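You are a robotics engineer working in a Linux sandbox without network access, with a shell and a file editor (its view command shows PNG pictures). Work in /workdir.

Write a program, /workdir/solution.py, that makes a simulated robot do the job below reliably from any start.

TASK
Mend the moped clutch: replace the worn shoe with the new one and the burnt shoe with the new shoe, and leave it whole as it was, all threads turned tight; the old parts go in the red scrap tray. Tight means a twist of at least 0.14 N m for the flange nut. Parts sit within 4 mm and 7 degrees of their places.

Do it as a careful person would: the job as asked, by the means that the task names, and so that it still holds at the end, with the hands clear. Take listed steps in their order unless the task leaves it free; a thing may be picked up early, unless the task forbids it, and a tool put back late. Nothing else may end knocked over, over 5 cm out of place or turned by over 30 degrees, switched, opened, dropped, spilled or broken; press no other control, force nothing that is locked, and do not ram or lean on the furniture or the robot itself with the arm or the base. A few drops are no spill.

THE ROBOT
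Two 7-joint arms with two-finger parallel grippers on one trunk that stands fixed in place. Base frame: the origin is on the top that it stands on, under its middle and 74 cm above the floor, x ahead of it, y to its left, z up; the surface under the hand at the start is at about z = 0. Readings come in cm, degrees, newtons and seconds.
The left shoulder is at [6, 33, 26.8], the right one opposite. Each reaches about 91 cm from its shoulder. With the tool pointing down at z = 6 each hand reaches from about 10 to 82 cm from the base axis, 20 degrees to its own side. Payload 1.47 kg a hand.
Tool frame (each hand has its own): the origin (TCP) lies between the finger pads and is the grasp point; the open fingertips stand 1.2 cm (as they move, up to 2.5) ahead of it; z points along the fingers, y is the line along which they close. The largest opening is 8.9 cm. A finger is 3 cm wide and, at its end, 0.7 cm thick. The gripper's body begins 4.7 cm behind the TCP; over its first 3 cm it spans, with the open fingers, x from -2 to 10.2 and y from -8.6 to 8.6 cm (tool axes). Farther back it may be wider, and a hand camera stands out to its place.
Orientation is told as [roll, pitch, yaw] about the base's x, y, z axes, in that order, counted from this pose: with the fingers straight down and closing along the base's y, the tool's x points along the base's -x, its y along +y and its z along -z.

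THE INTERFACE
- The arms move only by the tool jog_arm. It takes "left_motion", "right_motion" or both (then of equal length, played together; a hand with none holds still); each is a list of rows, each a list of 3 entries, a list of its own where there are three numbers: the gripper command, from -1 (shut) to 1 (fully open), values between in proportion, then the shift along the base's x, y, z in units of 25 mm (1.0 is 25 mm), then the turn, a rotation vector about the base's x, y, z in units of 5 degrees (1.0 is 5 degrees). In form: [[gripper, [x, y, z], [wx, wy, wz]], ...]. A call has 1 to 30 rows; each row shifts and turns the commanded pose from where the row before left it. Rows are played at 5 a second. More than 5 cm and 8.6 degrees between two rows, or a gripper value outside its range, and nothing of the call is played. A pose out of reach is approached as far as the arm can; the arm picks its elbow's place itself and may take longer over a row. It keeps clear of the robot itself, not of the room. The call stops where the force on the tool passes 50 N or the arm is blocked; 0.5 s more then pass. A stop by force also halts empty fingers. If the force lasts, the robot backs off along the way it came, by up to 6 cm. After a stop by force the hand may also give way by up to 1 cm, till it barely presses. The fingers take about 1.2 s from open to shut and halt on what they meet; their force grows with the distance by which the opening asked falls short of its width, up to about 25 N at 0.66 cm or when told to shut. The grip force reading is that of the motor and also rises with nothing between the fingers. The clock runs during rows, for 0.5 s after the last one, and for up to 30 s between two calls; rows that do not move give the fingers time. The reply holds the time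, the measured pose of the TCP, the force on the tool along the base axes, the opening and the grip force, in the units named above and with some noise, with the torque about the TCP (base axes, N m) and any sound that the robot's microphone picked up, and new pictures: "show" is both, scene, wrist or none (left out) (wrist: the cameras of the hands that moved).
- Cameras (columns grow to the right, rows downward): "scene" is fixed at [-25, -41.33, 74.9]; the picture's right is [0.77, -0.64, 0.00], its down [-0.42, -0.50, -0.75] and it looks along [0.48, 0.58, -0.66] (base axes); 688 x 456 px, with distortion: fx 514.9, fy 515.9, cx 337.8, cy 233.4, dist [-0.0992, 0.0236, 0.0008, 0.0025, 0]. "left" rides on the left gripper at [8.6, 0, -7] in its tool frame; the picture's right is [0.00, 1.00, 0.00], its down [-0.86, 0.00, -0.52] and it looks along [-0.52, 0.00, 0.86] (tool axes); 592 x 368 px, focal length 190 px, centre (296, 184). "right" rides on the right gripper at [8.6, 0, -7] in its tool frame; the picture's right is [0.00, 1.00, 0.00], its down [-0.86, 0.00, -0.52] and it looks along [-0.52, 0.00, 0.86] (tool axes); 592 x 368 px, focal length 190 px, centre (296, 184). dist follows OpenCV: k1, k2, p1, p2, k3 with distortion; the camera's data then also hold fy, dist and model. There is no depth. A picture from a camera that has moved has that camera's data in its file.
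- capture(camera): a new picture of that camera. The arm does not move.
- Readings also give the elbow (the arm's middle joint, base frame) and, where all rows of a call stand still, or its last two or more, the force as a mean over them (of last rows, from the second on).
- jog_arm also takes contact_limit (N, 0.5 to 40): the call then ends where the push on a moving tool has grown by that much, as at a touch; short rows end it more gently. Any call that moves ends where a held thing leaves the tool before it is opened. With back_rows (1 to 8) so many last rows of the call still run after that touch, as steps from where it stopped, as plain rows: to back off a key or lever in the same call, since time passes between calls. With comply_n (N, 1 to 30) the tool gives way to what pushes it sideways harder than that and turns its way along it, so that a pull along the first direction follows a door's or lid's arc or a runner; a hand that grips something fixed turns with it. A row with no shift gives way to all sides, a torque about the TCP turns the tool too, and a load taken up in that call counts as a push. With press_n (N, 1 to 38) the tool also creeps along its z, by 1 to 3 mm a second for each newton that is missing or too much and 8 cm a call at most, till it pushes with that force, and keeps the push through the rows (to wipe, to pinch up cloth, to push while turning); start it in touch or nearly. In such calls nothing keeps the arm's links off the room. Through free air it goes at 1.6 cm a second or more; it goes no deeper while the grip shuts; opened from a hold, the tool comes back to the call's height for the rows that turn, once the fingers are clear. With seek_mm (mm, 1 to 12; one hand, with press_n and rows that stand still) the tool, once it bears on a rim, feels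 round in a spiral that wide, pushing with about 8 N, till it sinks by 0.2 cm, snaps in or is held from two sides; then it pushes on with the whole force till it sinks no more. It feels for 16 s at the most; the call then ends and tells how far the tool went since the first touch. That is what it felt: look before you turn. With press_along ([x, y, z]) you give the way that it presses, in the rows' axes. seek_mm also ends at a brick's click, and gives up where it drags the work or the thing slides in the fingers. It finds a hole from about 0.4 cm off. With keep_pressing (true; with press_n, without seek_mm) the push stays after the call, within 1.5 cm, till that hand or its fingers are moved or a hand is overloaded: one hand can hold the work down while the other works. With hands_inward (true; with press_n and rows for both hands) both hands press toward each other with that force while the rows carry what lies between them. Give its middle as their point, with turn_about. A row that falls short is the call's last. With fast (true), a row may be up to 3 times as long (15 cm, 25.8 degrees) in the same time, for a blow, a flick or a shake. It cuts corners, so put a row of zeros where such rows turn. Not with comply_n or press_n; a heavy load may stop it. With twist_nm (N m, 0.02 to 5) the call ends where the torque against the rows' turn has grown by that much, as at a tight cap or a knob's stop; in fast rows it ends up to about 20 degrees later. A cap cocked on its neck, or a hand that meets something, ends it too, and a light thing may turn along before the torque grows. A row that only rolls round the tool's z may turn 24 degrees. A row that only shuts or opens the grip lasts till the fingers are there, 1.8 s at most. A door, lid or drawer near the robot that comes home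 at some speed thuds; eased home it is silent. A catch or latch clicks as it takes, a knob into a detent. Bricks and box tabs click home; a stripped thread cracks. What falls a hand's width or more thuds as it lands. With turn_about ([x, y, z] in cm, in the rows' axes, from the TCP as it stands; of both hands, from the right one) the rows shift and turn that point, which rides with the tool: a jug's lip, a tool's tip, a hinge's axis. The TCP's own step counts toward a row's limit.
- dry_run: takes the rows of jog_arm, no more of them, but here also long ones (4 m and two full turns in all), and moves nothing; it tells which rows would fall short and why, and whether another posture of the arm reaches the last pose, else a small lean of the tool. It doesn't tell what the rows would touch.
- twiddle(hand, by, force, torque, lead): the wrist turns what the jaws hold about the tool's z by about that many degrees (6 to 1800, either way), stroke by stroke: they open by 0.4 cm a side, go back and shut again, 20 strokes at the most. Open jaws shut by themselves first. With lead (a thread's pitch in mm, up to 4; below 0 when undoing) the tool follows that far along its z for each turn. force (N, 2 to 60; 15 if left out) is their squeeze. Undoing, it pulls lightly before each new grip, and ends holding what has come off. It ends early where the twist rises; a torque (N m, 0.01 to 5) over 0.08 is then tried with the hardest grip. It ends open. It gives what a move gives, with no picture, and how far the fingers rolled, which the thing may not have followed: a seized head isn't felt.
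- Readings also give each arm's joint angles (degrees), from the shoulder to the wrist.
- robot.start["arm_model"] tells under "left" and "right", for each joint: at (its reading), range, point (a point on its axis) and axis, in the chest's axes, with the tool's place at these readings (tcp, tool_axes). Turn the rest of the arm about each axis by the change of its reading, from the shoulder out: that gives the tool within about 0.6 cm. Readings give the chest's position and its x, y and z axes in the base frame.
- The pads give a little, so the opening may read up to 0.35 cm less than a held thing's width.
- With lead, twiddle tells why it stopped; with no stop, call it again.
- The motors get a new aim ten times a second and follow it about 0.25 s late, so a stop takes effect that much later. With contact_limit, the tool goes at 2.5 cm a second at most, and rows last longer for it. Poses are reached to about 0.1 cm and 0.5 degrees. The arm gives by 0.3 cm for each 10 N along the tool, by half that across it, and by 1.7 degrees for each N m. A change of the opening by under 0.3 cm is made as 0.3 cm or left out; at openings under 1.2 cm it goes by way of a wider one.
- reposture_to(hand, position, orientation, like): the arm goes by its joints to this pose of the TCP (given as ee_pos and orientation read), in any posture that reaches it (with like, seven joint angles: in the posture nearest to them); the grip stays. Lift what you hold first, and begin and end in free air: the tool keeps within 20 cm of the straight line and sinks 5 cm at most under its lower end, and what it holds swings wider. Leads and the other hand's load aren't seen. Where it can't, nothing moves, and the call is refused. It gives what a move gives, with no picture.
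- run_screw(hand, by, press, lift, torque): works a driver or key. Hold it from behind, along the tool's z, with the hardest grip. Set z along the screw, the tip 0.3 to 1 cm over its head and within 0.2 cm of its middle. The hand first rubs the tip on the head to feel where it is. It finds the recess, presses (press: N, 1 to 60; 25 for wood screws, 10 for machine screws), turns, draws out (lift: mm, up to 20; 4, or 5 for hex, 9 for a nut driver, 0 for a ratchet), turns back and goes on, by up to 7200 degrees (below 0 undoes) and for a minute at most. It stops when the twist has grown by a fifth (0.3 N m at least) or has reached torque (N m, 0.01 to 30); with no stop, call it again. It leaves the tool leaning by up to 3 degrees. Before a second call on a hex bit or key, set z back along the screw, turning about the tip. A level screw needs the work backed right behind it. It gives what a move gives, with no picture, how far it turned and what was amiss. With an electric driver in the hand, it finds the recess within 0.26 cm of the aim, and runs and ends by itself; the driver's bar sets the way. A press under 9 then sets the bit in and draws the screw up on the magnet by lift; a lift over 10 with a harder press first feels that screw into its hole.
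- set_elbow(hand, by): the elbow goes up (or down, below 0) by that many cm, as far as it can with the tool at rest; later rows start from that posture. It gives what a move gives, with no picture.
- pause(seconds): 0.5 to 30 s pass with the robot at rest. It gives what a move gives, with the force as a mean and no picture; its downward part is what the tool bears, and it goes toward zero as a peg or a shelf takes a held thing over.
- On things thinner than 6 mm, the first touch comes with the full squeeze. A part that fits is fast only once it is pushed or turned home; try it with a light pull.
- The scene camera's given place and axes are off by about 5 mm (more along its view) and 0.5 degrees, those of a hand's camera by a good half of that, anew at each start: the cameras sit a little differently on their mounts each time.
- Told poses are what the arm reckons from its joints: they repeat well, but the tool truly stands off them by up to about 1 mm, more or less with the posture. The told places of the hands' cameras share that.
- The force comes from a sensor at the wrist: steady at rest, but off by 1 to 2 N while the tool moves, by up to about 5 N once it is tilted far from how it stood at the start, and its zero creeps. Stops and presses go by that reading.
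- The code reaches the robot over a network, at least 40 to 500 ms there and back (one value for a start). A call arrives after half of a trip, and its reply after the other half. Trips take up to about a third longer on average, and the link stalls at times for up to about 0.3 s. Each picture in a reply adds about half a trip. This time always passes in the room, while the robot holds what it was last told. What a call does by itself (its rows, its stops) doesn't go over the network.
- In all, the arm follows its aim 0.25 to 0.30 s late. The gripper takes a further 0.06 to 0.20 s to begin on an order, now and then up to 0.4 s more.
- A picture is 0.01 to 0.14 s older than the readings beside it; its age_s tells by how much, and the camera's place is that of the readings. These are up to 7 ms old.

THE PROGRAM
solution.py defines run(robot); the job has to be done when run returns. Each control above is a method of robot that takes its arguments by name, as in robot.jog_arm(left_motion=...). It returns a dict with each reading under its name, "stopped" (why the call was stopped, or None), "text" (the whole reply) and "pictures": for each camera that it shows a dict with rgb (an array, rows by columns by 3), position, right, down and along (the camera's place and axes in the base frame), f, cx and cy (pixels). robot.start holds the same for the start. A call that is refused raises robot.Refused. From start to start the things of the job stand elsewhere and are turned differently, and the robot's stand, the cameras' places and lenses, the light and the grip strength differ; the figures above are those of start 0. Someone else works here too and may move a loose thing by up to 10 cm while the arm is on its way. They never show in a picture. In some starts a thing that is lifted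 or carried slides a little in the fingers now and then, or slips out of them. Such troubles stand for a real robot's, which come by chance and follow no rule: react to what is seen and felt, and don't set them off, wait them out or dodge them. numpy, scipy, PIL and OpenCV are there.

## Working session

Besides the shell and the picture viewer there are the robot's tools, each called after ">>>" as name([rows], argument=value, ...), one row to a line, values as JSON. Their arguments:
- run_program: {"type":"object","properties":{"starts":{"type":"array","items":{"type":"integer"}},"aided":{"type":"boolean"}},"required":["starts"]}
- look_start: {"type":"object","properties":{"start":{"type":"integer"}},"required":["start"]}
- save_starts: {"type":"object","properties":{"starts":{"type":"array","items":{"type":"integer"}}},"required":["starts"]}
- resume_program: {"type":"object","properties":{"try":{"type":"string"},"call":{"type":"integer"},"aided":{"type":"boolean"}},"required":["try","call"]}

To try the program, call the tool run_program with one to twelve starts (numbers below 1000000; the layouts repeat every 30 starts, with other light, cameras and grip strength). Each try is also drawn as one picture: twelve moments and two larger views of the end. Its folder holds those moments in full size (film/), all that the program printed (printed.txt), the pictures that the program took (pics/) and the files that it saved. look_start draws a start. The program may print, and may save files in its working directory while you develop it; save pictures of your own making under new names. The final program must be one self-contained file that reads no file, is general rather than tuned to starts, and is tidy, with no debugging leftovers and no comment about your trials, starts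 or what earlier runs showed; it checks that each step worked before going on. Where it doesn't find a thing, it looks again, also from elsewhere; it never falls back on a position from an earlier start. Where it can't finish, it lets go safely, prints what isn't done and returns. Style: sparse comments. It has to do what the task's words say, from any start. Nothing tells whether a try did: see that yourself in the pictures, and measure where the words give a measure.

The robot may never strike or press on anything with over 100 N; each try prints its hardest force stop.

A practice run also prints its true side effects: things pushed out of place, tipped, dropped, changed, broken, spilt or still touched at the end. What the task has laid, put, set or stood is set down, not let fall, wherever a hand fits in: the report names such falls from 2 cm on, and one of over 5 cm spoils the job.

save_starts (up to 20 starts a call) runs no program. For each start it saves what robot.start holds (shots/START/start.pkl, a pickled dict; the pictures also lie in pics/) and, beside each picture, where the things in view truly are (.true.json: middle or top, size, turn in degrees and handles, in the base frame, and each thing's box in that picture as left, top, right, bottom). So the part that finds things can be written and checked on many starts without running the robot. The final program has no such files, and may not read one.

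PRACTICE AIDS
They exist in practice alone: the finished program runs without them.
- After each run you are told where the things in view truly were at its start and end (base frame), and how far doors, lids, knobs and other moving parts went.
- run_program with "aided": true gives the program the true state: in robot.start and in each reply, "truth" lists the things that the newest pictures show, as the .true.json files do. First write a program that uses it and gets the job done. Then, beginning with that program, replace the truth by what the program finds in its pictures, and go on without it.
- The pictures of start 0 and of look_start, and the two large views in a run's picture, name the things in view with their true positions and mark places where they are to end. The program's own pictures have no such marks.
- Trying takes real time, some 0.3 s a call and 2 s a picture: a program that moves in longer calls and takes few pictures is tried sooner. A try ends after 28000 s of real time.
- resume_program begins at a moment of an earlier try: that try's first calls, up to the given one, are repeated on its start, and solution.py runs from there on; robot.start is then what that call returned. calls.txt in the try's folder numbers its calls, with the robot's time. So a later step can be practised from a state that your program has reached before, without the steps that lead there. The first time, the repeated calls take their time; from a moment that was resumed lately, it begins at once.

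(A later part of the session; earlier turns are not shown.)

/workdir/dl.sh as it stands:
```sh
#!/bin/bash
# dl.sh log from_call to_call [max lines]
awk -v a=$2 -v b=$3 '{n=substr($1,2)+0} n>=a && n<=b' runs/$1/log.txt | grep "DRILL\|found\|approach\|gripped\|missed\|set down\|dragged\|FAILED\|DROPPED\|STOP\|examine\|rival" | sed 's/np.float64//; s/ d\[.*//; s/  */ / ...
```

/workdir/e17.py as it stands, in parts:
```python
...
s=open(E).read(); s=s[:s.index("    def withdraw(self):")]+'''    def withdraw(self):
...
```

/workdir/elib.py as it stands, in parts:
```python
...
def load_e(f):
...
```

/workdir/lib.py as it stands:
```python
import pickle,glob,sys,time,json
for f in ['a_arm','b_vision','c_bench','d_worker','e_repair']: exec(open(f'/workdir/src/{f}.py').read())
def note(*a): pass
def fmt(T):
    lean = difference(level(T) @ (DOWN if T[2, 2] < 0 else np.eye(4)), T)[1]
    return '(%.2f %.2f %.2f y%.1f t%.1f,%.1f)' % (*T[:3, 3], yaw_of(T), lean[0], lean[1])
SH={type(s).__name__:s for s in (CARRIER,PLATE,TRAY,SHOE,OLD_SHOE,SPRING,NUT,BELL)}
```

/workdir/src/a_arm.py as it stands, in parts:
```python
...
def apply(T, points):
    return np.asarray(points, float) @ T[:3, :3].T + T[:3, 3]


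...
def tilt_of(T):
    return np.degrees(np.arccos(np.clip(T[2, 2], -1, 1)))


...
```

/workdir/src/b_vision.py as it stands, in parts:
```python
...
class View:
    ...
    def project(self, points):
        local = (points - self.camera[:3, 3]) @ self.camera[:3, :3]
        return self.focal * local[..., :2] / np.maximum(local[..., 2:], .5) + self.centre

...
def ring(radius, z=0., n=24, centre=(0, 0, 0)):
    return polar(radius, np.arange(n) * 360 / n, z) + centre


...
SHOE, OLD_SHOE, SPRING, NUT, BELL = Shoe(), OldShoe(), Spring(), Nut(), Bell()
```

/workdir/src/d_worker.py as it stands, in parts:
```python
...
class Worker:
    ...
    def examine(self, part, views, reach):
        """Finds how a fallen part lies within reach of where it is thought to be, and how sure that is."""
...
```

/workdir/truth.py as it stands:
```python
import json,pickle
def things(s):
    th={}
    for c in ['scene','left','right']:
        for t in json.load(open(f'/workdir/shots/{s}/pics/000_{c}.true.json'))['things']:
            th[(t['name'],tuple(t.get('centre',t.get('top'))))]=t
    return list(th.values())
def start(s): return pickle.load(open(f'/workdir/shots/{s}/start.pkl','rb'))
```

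```bash
cd /workdir; cat xdrill.py; cat src/dev.py; ./dl.sh 037_start4 317 620 50; echo; ./dl.sh 037_start8 152 510 50
```

```text
def truth_of(job, part):
    mid = apply(part.pose, (part.shape.points.min(0) + part.shape.points.max(0)) / 2)
    true = [t for t in TRUTH.get('t') or [] if part.name in t['name'] and 'centre' in t and all(norm(apply(p.pose, p.shape.middle) - t['centre']) > 2 for p in job.parts if p.shape is part.shape and p is not part)]
    true = min(true, key=lambda t: norm(mid - t['centre'])) if true else None
    return true and (true['centre'], true['yaw'], true.get('tilt'))
def run(robot):
    robot = Spy(robot); t0 = time.time()
    job = JOB[0] = Repair(robot); arm = job.arm
    for k, (name, step) in enumerate(job.steps()):
        if k <= UPTO: job.persist(step)
    job.new[0].grip, job.new[0].seat = job.old[0].grip or SHOE.grips[0], job.old[0].seat @ swung(SWING)
    parts = dict(nut=[job.nut], bell=[job.bell], spring=job.springs[:1], shoe=job.new[:1])
    pool = [p for n in DRILL for p in parts[n]]
    def drop(part):
        job.fetch(part)
        while job.held_by is not part.grip:
            job.park(part); job.fetch(part)
        if RNG.random() < TUMBLE:
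            job.floor.update(job.solids(but=[arm]))
            spots = [pose(x, y) for x in range(20, 46, 2) for y in range(-10, 30, 2) if 28 < arm.bearing(pose(x, y))[0] < 56 and job.floor.room(ring(2., centre=(x, y, 0))) >= 2]
            for _ in range(50):
                goal = spots[RNG.integers(len(spots))] @ pose(z=8.5, yaw=RNG.uniform(0, 360)) @ DOWN @ spin([RNG.choice([-1, 1]) * RNG.uniform(25, 50), RNG.uniform(-20, 20), 0])
                if arm.strain(goal) < 5 and job.travel(goal): break
            note('===== DRILL tumble', part.name)
            part.place(part.pose); arm.grip(arm.width + 1.2); arm.follow([arm.aim] * 5); return
        goal = raised(job.plate.pose @ part.seat @ inv(part.offset), part.shape.rise + .7 + THREAD * (part is job.nut))
        job.must_travel(goal) if RNG.random() < 2 else None
        job.floor.update(job.solids(but=[arm]))
        away = at_height(pose(*polar(15, RNG.uniform(-20, 110))) @ goal, goal[2, 3] - part.seat[2, 3] - part.shape.rise + 3)
        path = next(Route(arm, job.floor, part, away).paths())
        path = [T for T in path[:int(RNG.uniform(.15, .8) * len(path)) + 1] if apart(T @ part.offset, job.plate.pose) < 12]
        if arm.reaches(path): arm.follow(path)
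        note('===== DRILL', part.name, fmt(inv(job.plate.pose) @ part.pose))
        part.place(part.pose); arm.grip(arm.width + 1.2); arm.follow([arm.aim] * 5)
    while time.time() - t0 < REAL and pool:
        part = pool[RNG.integers(len(pool))]
        try:
            job.persist(partial(drop, part)); t1 = CLOCK[0]
            job.locate(part)
            first = (round(tilt_of(part.pose)), float(round(part.pose[2, 3], 1)))
            job.persist(partial(job.put_aside, part))
            job.persist(partial(job.fetch, part)); job.persist(partial(job.put_aside, part))
            job.circle(part.pose, 15, (0,))
            note('RESULT', part.name, first, 'ok', truth_of(job, part), round(CLOCK[0] - t1))
        except Exception as e:
            note('FAILED', repr(e), [(f.name, f.lineno) for f in traceback.extract_tb(e.__traceback__)][1:])
            note('RESULT', part.name, repr(e)); pool = [p for p in pool if p is not part]
            try:
                if job.load: job.load.place(at_height(job.load.pose, 0))
                arm.grip(min(arm.width + 2, OPEN)); job.rise(22); job.circle(job.plate.pose, 24, (0,)); true = truth_of(job, part)
                if not true or norm(true[0][:2] - job.plate.pose[:2, 3]) < 9: break
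                part.place(pose(*true[0][:2], 0, true[1]) @ pose(*-part.shape.middle[:2]))
            except Exception as e:
                note('GIVEN UP', repr(e)); break
    note('END')


import builtins, pickle, base64, traceback, time, zlib
LOG = open('log.txt', 'w')
CALLS = [0]
CLOCK = [0.]
TRUTH = {}
def fmt(T):
    lean = difference(level(T) @ (DOWN if T[2, 2] < 0 else np.eye(4)), T)[1]
    return '(%.2f %.2f %.2f y%.1f t%.1f,%.1f)' % (*T[:3, 3], yaw_of(T), lean[0], lean[1])
def note(*a):
    out, a = [], list(a)
    while a:
        x = a.pop(0)
        if isinstance(x, Fit):
            T = a.pop(0); s, r = difference(T, x.pose)
            if T[2, 2] < 0: s, r = T[:3, :3].T @ s, T[:3, :3].T @ r
            x = '%s n%d %.2f d%s r%s' % ('ok' if x.good else 'BAD', x.count, x.share, s.round(2), r.round(1))
        elif isinstance(x, np.ndarray): x = x.round(2)
        elif isinstance(x, float): x = round(x, 2)
        elif isinstance(x, str): x = x.replace('\n', ' | ')
        out.append(x)
    builtins.print('[%d %.0f]' % (CALLS[0], CLOCK[0]), *out, file=LOG, flush=True)
class Spy:
    def __init__(self, robot): self.r = robot; self.start = robot.start; self.Refused = robot.Refused
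    def __getattr__(self, name):
        def call(**k):
            CALLS[0] += 1
            job = JOB[0]
            if name == 'jog_arm' and SLIP and job.load and job.arm.held_width and 'contact_limit' not in k and len(k['left_motion']) > 7 and SLIPS.get(id(job.load), 0) < SLIP[0] and RNG.random() < SLIP[1]:
                n = RNG.integers(1, min(len(k['left_motion']), SLIP[2])); SLIPS[id(job.load)] = SLIPS.get(id(job.load), 0) + 1
                rows = k['left_motion'][:n + 3]
                for row in rows[n:]: row[0] = min(1., 2 * (job.arm.width + .8) / OPEN - 1)
                self.r.jog_arm(left_motion=rows); k = dict(left_motion=[[-1, [0, 0, 0], [0, 0, 0]]] * 2); CALLS[0] += 1
                note('INJECT', job.load.name, int(n))
            reply = getattr(self.r, name)(**k)
            CLOCK[0] = reply.get('t', CLOCK[0])
            if name == 'capture' and k['camera'] == 'left':
                arm = JOB[0].arm
                pickle.dump((reply['pictures']['left'], arm.pose, arm.width, JOB[0].camera_error, [(p.name, type(p.shape).__name__, p.pose, getattr(p.holder, 'name', 'arm' if p.holder else None)) for p in JOB[0].parts], reply.get('truth')), open('c%03d.pkl' % CALLS[0], 'wb'))
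                TRUTH['t'] = reply.get('truth')
            if name == 'dry_run' and 'fall short' in reply['text']: note('   short:', reply['text'].split('(row')[1][:70].replace('\n', ' '))
            if name == 'jog_arm' and reply['stopped'] and 'contact_limit' not in k: note('   STOP', reply['stopped'][:70], reply['left_ee_pos'], reply['left_width'])
            if name != 'capture' and name != 'dry_run' and 'sound' in reply['text'].lower(): note('   SOUND', [l for l in reply['text'].split('\n') if 'sound' in l.lower()])
            return reply
        return call
_examine = Worker.examine
def examine(self, part, views, reach):
    pickle.dump(dict(views=[(v.rgb.astype(np.uint8), v.camera, v.focal, v.centre, v.fingers) for v in views], reach=reach, k=self.parts.index(part), hills=self.floor.hills.astype(np.float16), truth=TRUTH.get('t'),
                     parts=[(p.name, type(p.shape).__name__, p.pose) for p in self.parts]), open('e%03d.pkl' % CALLS[0], 'wb'))
    T, ok = _examine(self, part, views, reach)
    mid = apply(T, (part.shape.points.min(0) + part.shape.points.max(0)) / 2)
    true = [t for t in TRUTH.get('t') or [] if part.name in t['name'] and 'centre' in t]
    true = min(true, key=lambda t: norm(mid - t['centre'])) if true else None
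    note('   found', part.name, ok, mid, 'yaw %.0f tilt %.0f' % (yaw_of(T), tilt_of(T)), 'TRUE', true and (true['centre'], true['yaw'], true.get('tilt')))
    return T, ok
Worker.examine = examine
JOB = [None]
SLIP, SLIPS, RNG = None, {}, np.random.default_rng()
SHAPES = dict(CARRIER=CARRIER, PLATE=PLATE, TRAY=TRAY, SHOE=SHOE, OLD_SHOE=OLD_SHOE, SPRING=SPRING, NUT=NUT, BELL=BELL)
def save(job, k):
    P = job.parts
    def ref(v):
        if isinstance(v, Part): return ('part', P.index(v))
        if isinstance(v, list) and v and isinstance(v[0], Part): return ('parts', [P.index(p) for p in v])
        return ('plain', v)
    d = dict(step=k, calls=CALLS[0], start={n: job.robot.start[n] for n in ('arm_model', 'chest position', 'chest axes')},
             arm={n: v for n, v in vars(job.arm).items() if n in ('aim', 'opening', 'held_width')},
             hills=job.floor.hills.astype(np.float16),
             parts=[(p.name, [n for n, s in SHAPES.items() if s is p.shape][0], p.offset, p.seat,
                     None if p.grip is None else p.shape.grips.index(p.grip),
                     'arm' if p.holder is job.arm else P.index(p.holder) if p.holder else None) for p in P],
             rest={n: ref(v) for n, v in vars(job).items() if n not in ('robot', 'arm', 'parts', 'floor', 'views', 'held_by', 'chance')})
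    open('state%02d.txt' % k, 'w').write('%d\n%s' % (CALLS[0], base64.b64encode(zlib.compress(pickle.dumps(d))).decode()))
def restore(robot, text):
    d = pickle.loads(zlib.decompress(base64.b64decode(text)))
    CALLS[0] = d['calls']
    robot.start = {**robot.pause(seconds=.5), **d['start']}
    job = Repair(robot); vars(job.arm).update(d['arm'])
    for name, shape, offset, seat, grip, _ in d['parts']:
        p = job.add(name, SHAPES[shape], offset); p.seat = seat; p.grip = None if grip is None else p.shape.grips[grip]
    for p, row in zip(job.parts, d['parts']): p.holder = job.arm if row[5] == 'arm' else None if row[5] is None else job.parts[row[5]]
    for n, (kind, v) in d['rest'].items(): setattr(job, n, job.parts[v] if kind == 'part' else [job.parts[i] for i in v] if kind == 'parts' else v)
    job.camera_error = getattr(job, 'mount', job.camera_error)
    job.floor = Floor.__new__(Floor); job.floor.hills = d['hills'].astype(np.float32); job.floor.update(job.solids())
    return job, d['step'] + 1
def run(robot):
    robot = Spy(robot); t0 = time.time()
    job, first = restore(robot, STATE) if STATE else (Repair(robot), 0)
    JOB[0] = job
    try:
        for k, (name, step) in enumerate(job.steps()):
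            if first <= k <= LAST:
                note('=====', k, name, 'real %.0f' % (time.time() - t0))
                job.persist(step); save(job, k)
        job.withdraw(); note('END', 'real %.0f' % (time.time() - t0)); print('END')
    except Exception as e:
        note('FAILED', repr(e), [(f.name, f.lineno) for f in traceback.extract_tb(e.__traceback__)]); print('FAILED', repr(e))
[319 740] approach spring 6.55 2 1.04 (10.81 8.50 2.72 y-131.0 t0.0,0.0)
[323 748] gripped spring 1.04 -0.01 [0.4 0.7 0.3]
[325 754] ===== DRILL tumble spring
[340 774] found spring 1.02 [41.39 0.06 0.52] yaw 80 tilt 135 TRUE ([41.3, -0.1, 0.5], -100.0, 93)
[355 801] found spring 1.0 [4.135e+01 2.000e-02 5.200e-01] yaw 79 tilt 90 TRUE ([41.3, -0.1, 0.5], -100.0, 93)
[357 819] approach spring 44.11 35 1.04 (41.13 -1.33 2.73 y80.0 t14.8,-2.6)
[360 826] gripped spring 1.04 0.13 [0.1 0.8 0.2]
[365 840] set down spring -0.04 (28.17 21.91 1.08 y14.7 t-26.3,-28.0) (29.69 20.81 3.15 y-130.1 t43.0,31.0)
[384 862] found spring 1.04 [27.06 24.29 0.52] yaw 41 tilt 90 TRUE ([27.0, 24.2, 0.5], 44.0, 93)
[399 885] found spring 1.02 [27.11 24.5 0.52] yaw 42 tilt 90 TRUE ([27.0, 24.2, 0.5], 44.0, 93)
[401 900] approach spring 42.58 39 1.04 (26.14 23.53 2.73 y-135.9 t10.4,-10.8)
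[404 908] gripped spring 1.04 0.1 [-0.4 0.5 0.3]
[410 924] set down spring 0.07 (20.24 -27.87 1.16 y84.3 t17.1,-34.2) (21.70 -26.96 3.31 y119.4 t-13.7,51.2)
[428 948] found spring 1.16 [ 17.27 -28.25 0.52] yaw -74 tilt 135 TRUE ([17.3, -28.3, 0.5], -74.0, 135)
[446 971] approach spring 63.48 41 6.05 (17.41 -28.21 2.45 y-164.5 t-4.0,14.5)
[449 978] gripped spring 6.12 0.07 [0. 1.1 0.1]
[455 994] set down spring 0.38 (28.21 22.19 1.12 y-31.6 t73.1,-43.0) (28.64 23.00 2.58 y60.5 t-30.5,17.2)
[470 1016] found spring 1.14 [27.9 21.9 0.52] yaw -31 tilt 135 TRUE ([27.8, 21.7, 0.5], 148.0, 135)
[485 1039] found spring 1.11 [27.91 21.88 0.52] yaw -32 tilt 135 TRUE ([27.8, 21.7, 0.5], 148.0, 135)
[487 1058] approach spring 56.23 51 6.05 (27.70 21.54 2.21 y58.3 t0.0,0.0)
[490 1065] gripped spring 6.12 -0.02 [-0.3 0.9 0. ]
[495 1079] set down spring 0.32 (20.29 -27.90 1.06 y104.1 t18.0,-73.0) (21.00 -27.71 2.39 y13.5 t-14.0,58.2)
[508 1099] found spring 1.24 [ 19.4 -28.01 0.52] yaw 104 tilt 180 TRUE ([19.3, -28.1, 0.5], 104.0, 180)
[525 1122] approach spring 66.23 50 6.05 (20.08 -27.84 2.33 y-165.9 t0.0,0.0)
[528 1130] gripped spring 6.12 0.02 [-0.3 0.8 0.1]
[536 1145] set down spring 0.23 (13.71 9.92 1.02 y88.8 t-0.8,-65.1) (12.83 9.94 2.24 y179.1 t-1.0,-64.9)
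[551 1164] found spring 1.15 [14.06 10.02 0.52] yaw 90 tilt 135 TRUE ([14.0, 10.0, 0.5], 90.0, 135)
[570 1191] found spring 0.95 [14.08 10.09 0.52] yaw 89 tilt 135 TRUE ([14.0, 10.0, 0.5], 90.0, 135)
[576 1211] approach spring 61.24 50 1.04 (14.09 10.09 2.60 y89.3 t0.0,0.0)
[579 1219] gripped spring 1.04 0.05 [-0.5 0.5 0.2]
[584 1232] set down spring -0.03 (39.97 -0.25 2.26 y-93.1 t-77.2,40.9) (38.78 -1.14 3.29 y-150.7 t54.1,-33.8)
[599 1252] found spring 1.22 [40.79 2.73 0.52] yaw 2 tilt 0 TRUE ([40.7, 2.6, 0.5], -178.0, 0)
[602 1264] approach spring 33.18 1 1.04 (42.69 2.81 2.72 y2.5 t0.0,0.0)
[606 1273] gripped spring 1.04 -0.03 [-0.7 0.6 0.4]
[610 1282] set down spring 0.01 (12.02 9.94 0.01 y-27.6 t0.1,-0.0) (13.74 9.08 2.70 y-27.5 t0.2,0.2)

[154 458] approach spring 5.78 2 1.04 (18.93 2.44 2.72 y-124.9 t0.0,0.0)
[158 466] gripped spring 1.03 0.0 [0. 0. 0.4]
[160 472] ===== DRILL tumble spring
[175 492] found spring 1.04 [33.6 13.73 0.52] yaw -99 tilt 135 TRUE ([33.5, 13.8, 0.5], -99.0, 93)
[190 518] found spring 0.93 [33.78 13.68 0.93] yaw -98 tilt 47 TRUE ([33.5, 13.8, 0.5], -99.0, 93)
[192 534] approach spring 39.85 10 6.05 (34.77 13.54 2.34 y171.0 t-0.7,0.1)
[196 543] gripped spring 6.12 -0.08 [ 0. -0.1 0.3]
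[201 554] set down spring 0.41 (20.21 7.94 0.80 y-99.3 t-5.9,-36.3) (21.13 7.74 2.34 y170.9 t1.6,10.1)
[216 576] found spring 1.14 [19.75 7.91 0.52] yaw -99 tilt 135 TRUE ([19.7, 8.0, 0.5], -99.0, 93)
[231 601] found spring 1.11 [19.74 7.88 0.52] yaw -102 tilt 90 TRUE ([19.7, 8.0, 0.5], -99.0, 93)
[234 622] approach spring 36.55 40 6.05 (19.46 7.92 2.21 y-8.9 t-0.0,0.0)
[238 632] gripped spring 6.12 -0.05 [ 0. -0.3 0.3]
[243 643] set down spring 0.32 (22.16 8.16 0.85 y126.1 t20.7,-28.4) (22.87 8.68 2.45 y36.2 t-32.5,44.4)
[258 669] found spring 1.24 [21.35 7.59 0.52] yaw -54 tilt 135 TRUE ([21.3, 7.6, 0.5], -55.0, 135)
[273 694] found spring 1.19 [21.34 7.57 0.52] yaw -54 tilt 135 TRUE ([21.3, 7.6, 0.5], -55.0, 135)
[275 713] approach spring 54.08 58 6.05 (21.01 7.33 2.21 y35.5 t0.0,0.0)
[278 721] gripped spring 6.12 -0.05 [0.1 0. 0. ]
[283 731] set down spring 0.44 (22.28 8.22 1.20 y126.2 t46.6,-64.9) (22.78 8.55 2.57 y35.6 t-32.1,44.7)
[298 757] found spring 1.24 [21.76 7.83 0.52] yaw -54 tilt 135 TRUE ([21.7, 7.9, 0.5], -54.0, 135)
[313 782] found spring 1.2 [21.76 7.82 0.52] yaw -54 tilt 135 TRUE ([21.7, 7.9, 0.5], -54.0, 135)
[315 802] approach spring 54.09 58 6.05 (21.43 7.58 2.21 y35.7 t0.0,0.0)
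[318 810] gripped spring 6.12 -0.09 [-0.1 -0.6 0.2]
[323 820] set down spring 0.37 (22.22 8.17 1.16 y-53.1 t-50.1,68.4) (22.41 8.29 2.58 y35.6 t-23.3,32.6)
[338 846] found spring 1.23 [21.83 7.86 0.52] yaw -54 tilt 135 TRUE ([21.8, 7.9, 0.5], -54.0, 135)
[353 872] found spring 1.2 [21.82 7.84 0.52] yaw -54 tilt 135 TRUE ([21.8, 7.9, 0.5], -54.0, 135)
[355 892] approach spring 54.09 58 6.05 (21.49 7.60 2.21 y36.2 t0.0,0.0)
[358 900] gripped spring 6.12 0.06 [-0.4 -0.1 0.7]
[363 911] set down spring 0.24 (16.21 4.16 0.96 y126.4 t41.4,-56.3) (16.97 4.71 2.23 y36.2 t-38.6,52.8)
[382 941] found spring 1.15 [16. 3.9 0.52] yaw -54 tilt 135 TRUE ([16.0, 3.9, 0.5], -53.0, 93)
[401 972] found spring 1.11 [16.02 3.89 0.52] yaw -41 tilt 90 TRUE ([16.0, 3.9, 0.5], -53.0, 93)
[407 993] approach spring 44.93 35 1.04 (16.00 3.87 2.62 y127.4 t0.0,-0.0)
[410 1001] gripped spring 1.03 0.0 [-0.1 -0.1 0.5]
[415 1014] set down spring -0.03 (24.02 6.26 1.60 y129.4 t51.0,-13.0) (25.11 6.82 3.39 y172.5 t-32.4,33.2)
[430 1035] found spring 1.21 [23.73 3.47 0.52] yaw -171 tilt 135 TRUE ([23.7, 3.6, 0.5], 8.0, 135)
[449 1066] found spring 1.17 [23.7 3.48 0.52] yaw 9 tilt 135 TRUE ([23.7, 3.6, 0.5], 8.0, 135)
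[452 1081] approach spring 64.52 52 1.04 (23.70 3.49 2.60 y-171.1 t-0.0,-0.0)
[455 1089] gripped spring 1.03 -0.04 [-0.4 -0.1 0.8]
[460 1102] set down spring 0.04 (40.24 9.79 2.34 y141.1 t-78.1,-39.1) (40.27 8.38 3.32 y-96.5 t58.9,23.9)
[475 1122] found spring 1.26 [38.1 12.26 0.52] yaw 69 tilt 180 TRUE ([38.1, 12.3, 0.5], 69.0, 0)
[490 1148] found spring 1.24 [38.11 12.28 0.52] yaw -112 tilt 0 TRUE ([38.1, 12.3, 0.5], 69.0, 0)
[492 1166] approach spring 4.53 2 1.04 (38.81 14.05 2.72 y68.4 t0.0,0.0)
[496 1175] gripped spring 1.03 -0.04 [-0.1 -0.4 0.8]
[500 1183] set down spring 0.06 (42.07 -7.98 0.06 y-111.4 t0.1,0.2) (42.77 -6.20 2.74 y68.6 t-0.1,0.0)
```

```bash
cd /workdir; cat se.py; cat elib.py; cat t15.py; ls runs/037_start2/e*.pkl | tr '\n' ' '; cat ed.py
```

```text
# se.py run_start/eNNN:view ...  crops round the true place
exec(open('/workdir/elib.py').read())
ims=[]
for a in sys.argv[1:]:
    f,k=a.split(':'); job,part,views,d=load_e('runs/%s.pkl'%f); v=views[int(k)]
    true=[t for t in d['truth'] or [] if part.name in t['name'] and 'centre' in t]
    c=min(true,key=lambda t:norm(part.pose[:3,3]-t['centre']))['centre'] if true else part.pose[:3,3]
    x,y=v.project(np.array(c,float)); w=int(__import__("os").environ.get("W",75))
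    im=cv2.getRectSubPix(v.rgb[:,:,::-1].astype(np.uint8),(2*w,2*w),(float(x),float(y))); im=cv2.resize(im,None,fx=150/w,fy=150/w,interpolation=cv2.INTER_CUBIC); im=(255*(im/255.)**.75).astype(np.uint8)
    cv2.putText(im,a[-12:],(4,14),0,.5,(0,255,255),1); ims.append(im)
while len(ims)%4: ims.append(ims[0]*0)
cv2.imwrite('/workdir/v/m.png',np.vstack([np.hstack(ims[k:k+4]) for k in range(0,len(ims),4)]))
exec(open('/workdir/lib.py').read())
from truth import start
def load_e(f):
    d=pickle.load(open(f,'rb')); s=int(f.split('start')[1].split('/')[0])
    class R: pass
    R.start=start(27); job=Repair(R)
    for name,sh,P in d['parts']: job.add(name,SH[sh],P)
    job.plate,job.tray=job.parts[:2]
    if not any(p.shape is CARRIER for p in job.parts): job.add('carrier',CARRIER,EYE,job.plate)
    job.floor=Floor.__new__(Floor); job.floor.hills=d['hills'].astype(np.float32); job.floor.update(job.solids())
    views=[]
    for rgb,cam,foc,cen,fing in d['views']:
        v=View.__new__(View); v.rgb=rgb.astype(np.float32); v.light=255*(v.rgb/255)**1.6; v.camera,v.focal,v.centre,v.fingers=cam,foc,cen,fing
        v.size=np.array(rgb.shape[1::-1]); v.colours=v.classify(); views.append(v)
    return job,job.parts[d['k']],views,d
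exec(open('/workdir/elib.py').read())
import multiprocessing as mp
def one(f):
    job,part,views,d=load_e('runs/%s.pkl'%f); T,s=job.examine(part,views,d['reach']); ims=[]
    for v in views[:4]:
        c=v.project(apply(T,part.shape.middle)); w=25
        im=cv2.getRectSubPix(v.rgb[:,:,::-1].astype(np.uint8),(2*w,2*w),tuple(map(float,c))); im=cv2.resize(im,None,fx=3,fy=3,interpolation=cv2.INTER_CUBIC); im=(255*(im/255.)**.75).astype(np.uint8)
        cv2.polylines(im,[np.round((v.project(apply(T,ring(1.08)))-c)*3+75).astype(np.int32)],True,(0,0,255),1); ims.append(im)
    cv2.putText(ims[0],'%s %.2f t%.0f'%(f[-6:],s,tilt_of(T)),(2,12),0,.4,(0,255,255),1)
    return np.hstack(ims)
with mp.Pool(2) as p: R=p.map(one,sys.argv[1:])
if len(R)%2: R.append(R[0]*0)
cv2.imwrite('v/m.png',np.vstack([np.hstack(R[k:k+2]) for k in range(0,len(R),2)]))
runs/037_start2/e109.pkl runs/037_start2/e155.pkl runs/037_start2/e170.pkl runs/037_start2/e196.pkl runs/037_start2/e211.pkl runs/037_start2/e238.pkl runs/037_start2/e253.pkl runs/037_start2/e279.pkl runs/037_start2/e298.pkl runs/037_start2/e340.pkl runs/037_start2/e359.pkl runs/037_start2/e397.pkl runs/037_start2/e412.pkl runs/037_start2/e437.pkl runs/037_start2/e452.pkl runs/037_start2/e477.pkl runs/037_start2/e492.pkl runs/037_start2/e517.pkl runs/037_start2/e536.pkl runs/037_start2/e570.pkl runs/037_start2/e593.pkl runs/037_start2/e618.pkl runs/037_start2/e637.pkl runs/037_start2/e666.pkl runs/037_start2/e685.pkl runs/037_start2/e714.pkl runs/037_start2/e733.pkl runs/037_start2/e762.pkl runs/037_start2/e781.pkl runs/037_start2/e816.pkl runs/037_start2/e835.pkl def sub(f,a,b):
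    s=open(f).read(); assert s.count(a)==1,(f,a,s.count(a)); open(f,'w').write(s.replace(a,b))
def between(f,a,b,new):
    s=open(f).read(); i=s.index(a); j=s.index(b,i); open(f,'w').write(s[:i]+new+s[j:])
A,B,C,D,E=['/workdir/src/%s.py'%n for n in ('a_arm','b_vision','c_bench','d_worker','e_repair')]
```

```bash
cd /workdir; cat > t16.py <<'EOF'
exec(open('/workdir/elib.py').read())
import multiprocessing as mp
def one(f):
    job,part,views,d=load_e('runs/%s.pkl'%f); T,s=job.examine(part,views,d['reach']); ims=[]
    for v in views[:5]:
        c=v.project(apply(T,part.shape.middle)); w=50; k=2.6
        im=cv2.getRectSubPix(v.rgb[:,:,::-1].astype(np.uint8),(2*w,2*w),tuple(map(float,c))); im=cv2.resize(im,None,fx=k,fy=k,interpolation=cv2.INTER_CUBIC); im=(255*(im/255.)**.75).astype(np.uint8)
        for e in SPRING.eyes: cv2.polylines(im,[np.round((v.project(apply(T,ring(.54,.09,centre=e)))-c)*k+w*k).astype(np.int32)],True,(0,0,255),1)
        ims.append(im)
    while len(ims)<5: ims.append(ims[0]*0)
    cv2.putText(ims[0],'%s %.2f t%.0f'%(f[-6:],s,tilt_of(T)),(2,12),0,.4,(0,255,255),1)
    return np.hstack(ims)
with mp.Pool(3) as p: R=p.map(one,sys.argv[1:])
cv2.imwrite('v/m.png',np.vstack(R))
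EOF
python t16.py 037_start2/e359 037_start2/e492 037_start2/e593; nproc
```

```text
2
```

View /workdir/v/m.png

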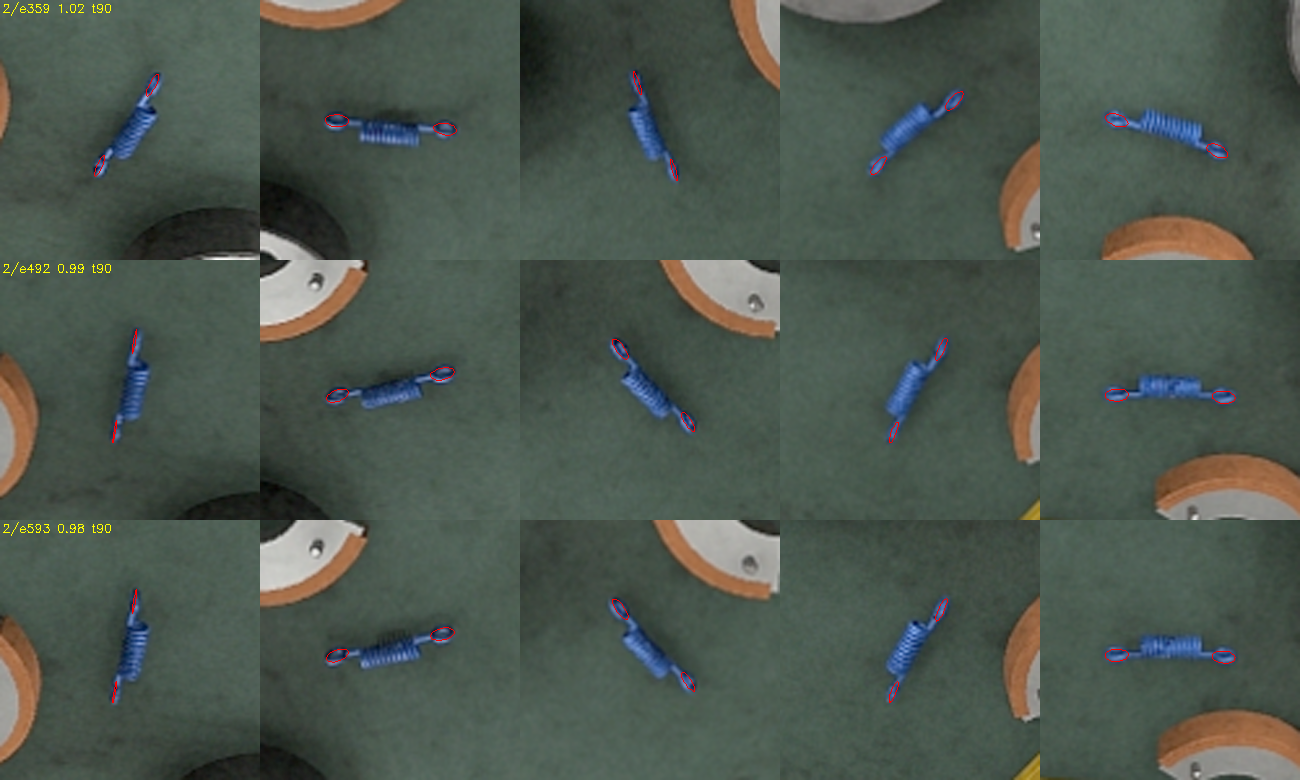

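```bash
cd /workdir; awk '{n=substr($1,2)+0} n>=213 && n<=240' runs/037_start6/log.txt | cut -c1-200 | head -20; cat t13.py; cat t14.py
```

```text
[213 514]    at (19.22 -28.60 7.24 y-166.0 t0.0,-0.1) [ 95.  43. -23.  85.  19.  56.  81.]
[213 514] approach spring 33.85 34 6.05 (19.21 -28.64 2.21 y-166.1 t0.0,0.0)
[216 521] gripped spring 6.13 -0.0 [-0.3 -0.5  0.4]
[218 523]    short:  3: the arm would meet the other arm; short by 0.4 cm and 1.0 degrees;
[219 523]    short:  4: the arm would meet the other arm; short by 1.8 cm and 12.0 degrees
[220 523]    short:  4: the arm would meet the other arm; short by 0.9 cm and 3.0 degrees;
[221 523]    short:  4: the arm would meet the other arm; short by 1.0 cm and 9.0 degrees;
[222 523]    short:  3: the arm would meet the other arm; short by 0.4 cm and 1.0 degrees;
[223 523]    short:  4: the arm would meet the other arm; short by 1.7 cm and 12.0 degrees
[224 523]    short:  5: the arm would meet the other arm; short by 1.4 cm and 4.0 degrees;
[225 523]    short:  3: the arm would meet the other arm; short by 0.4 cm and 3.0 degrees;
[226 523]    short:  3: the arm would meet the other arm; short by 0.8 cm and 6.0 degrees;
[227 523]    short:  5: the arm would meet the other arm; short by 1.4 cm and 4.0 degrees;
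[228 523]    short:  5: the arm would meet the other arm; short by 1.5 cm and 4.0 degrees;
[229 523]    short:  5: the arm would meet the other arm; short by 1.3 cm and 4.0 degrees;
[230 523]    short:  3: the arm would meet the other arm; short by 0.4 cm and 3.0 degrees;
[231 523]    short:  3: the arm would meet the other arm; short by 0.4 cm and 1.0 degrees;
[232 523]    short:  4: the arm would meet the other arm; short by 1.3 cm and 12.0 degrees
[233 523]    short:  3: the arm would meet the other arm; short by 0.4 cm and 2.0 degrees;
[234 523]    short:  3: the arm would meet the other arm; short by 0.7 cm and 5.0 degrees;
exec(open('/workdir/elib.py').read())
job,part,views,d=load_e('runs/035_start4/e109.pkl'); job.floor.hills*=0; job.tray.place(pose(0,-50))
def try_(part,T):
    T=job.rested(part.shape,T); T=raised(T,-apply(T,part.shape.points)[:,2].min()); part.place(T); job.floor.update(job.solids(but=[part])); t=time.time()
    G=[(g.cost+job.arm.strain(T@g.pose),g) for g in job.odd_grips(part)]; G=sorted([g for g in G if job.arm.strain(T@g[1].pose)<50],key=lambda g:g[0])
    if not G: print(part.name,round(tilt_of(T)),'none'); return
    c,g=G[0]; r=job.righted(part.shape,g.pose,g.opening); H=r@g.pose
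    ok=sum(job.arm.strain(pose(x,y,0,w)@H)<12 for x in range(10,52,4) for y in range(-36,44,4) for w in range(0,360,15) if 23<job.arm.bearing(pose(x,y))[0]<66)
    print(part.name,'t%.0f'%tilt_of(T),len(G),'cost %.0f w%.1f pick lean %.0f z %.1f-> tilt %.0f lean %.0f gap %.2f places %d %.1fs'%(c,g.width,180-tilt_of(T@g.pose),(T@g.pose)[2,3],tilt_of(r),180-tilt_of(H),apply(r,part.shape.points)[:,2].min(),ok,time.time()-t))
by={p.name:p for p in job.parts}
for yaw in (20,130):
  for n,rolls in (('spring',(93,135,180,-93)),('nut',(102,180)),('new shoe',(90,160,-90)),('bell',(180,))):
    old=by[n].pose
    for a in rolls: try_(by[n],pose(38,-8 if n!='bell' else -2,0,yaw)@spin([a,0,0]))
    by[n].place(old)
exec(open('/workdir/t13.py').read().split("by={")[0])
part=[p for p in job.parts if p.name=='spring'][0]
T=job.rested(SPRING,pose(38,-8,0,20)@spin([93,0,0])); T=raised(T,-apply(T,SPRING.points)[:,2].min()); part.place(T); job.floor.update(job.solids(but=[part]))
print(fmt(T),apply(T,[0,0,.1]),apply(T,[0,0,.54]))
for g in job.odd_grips(part):
    r=job.righted(SPRING,g.pose,g.opening); print(g.width,round(g.cost),round(job.arm.strain(T@g.pose)),fmt(T@g.pose),round(tilt_of(r)),round(apply(r,SPRING.points)[:,2].min(),2))
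```

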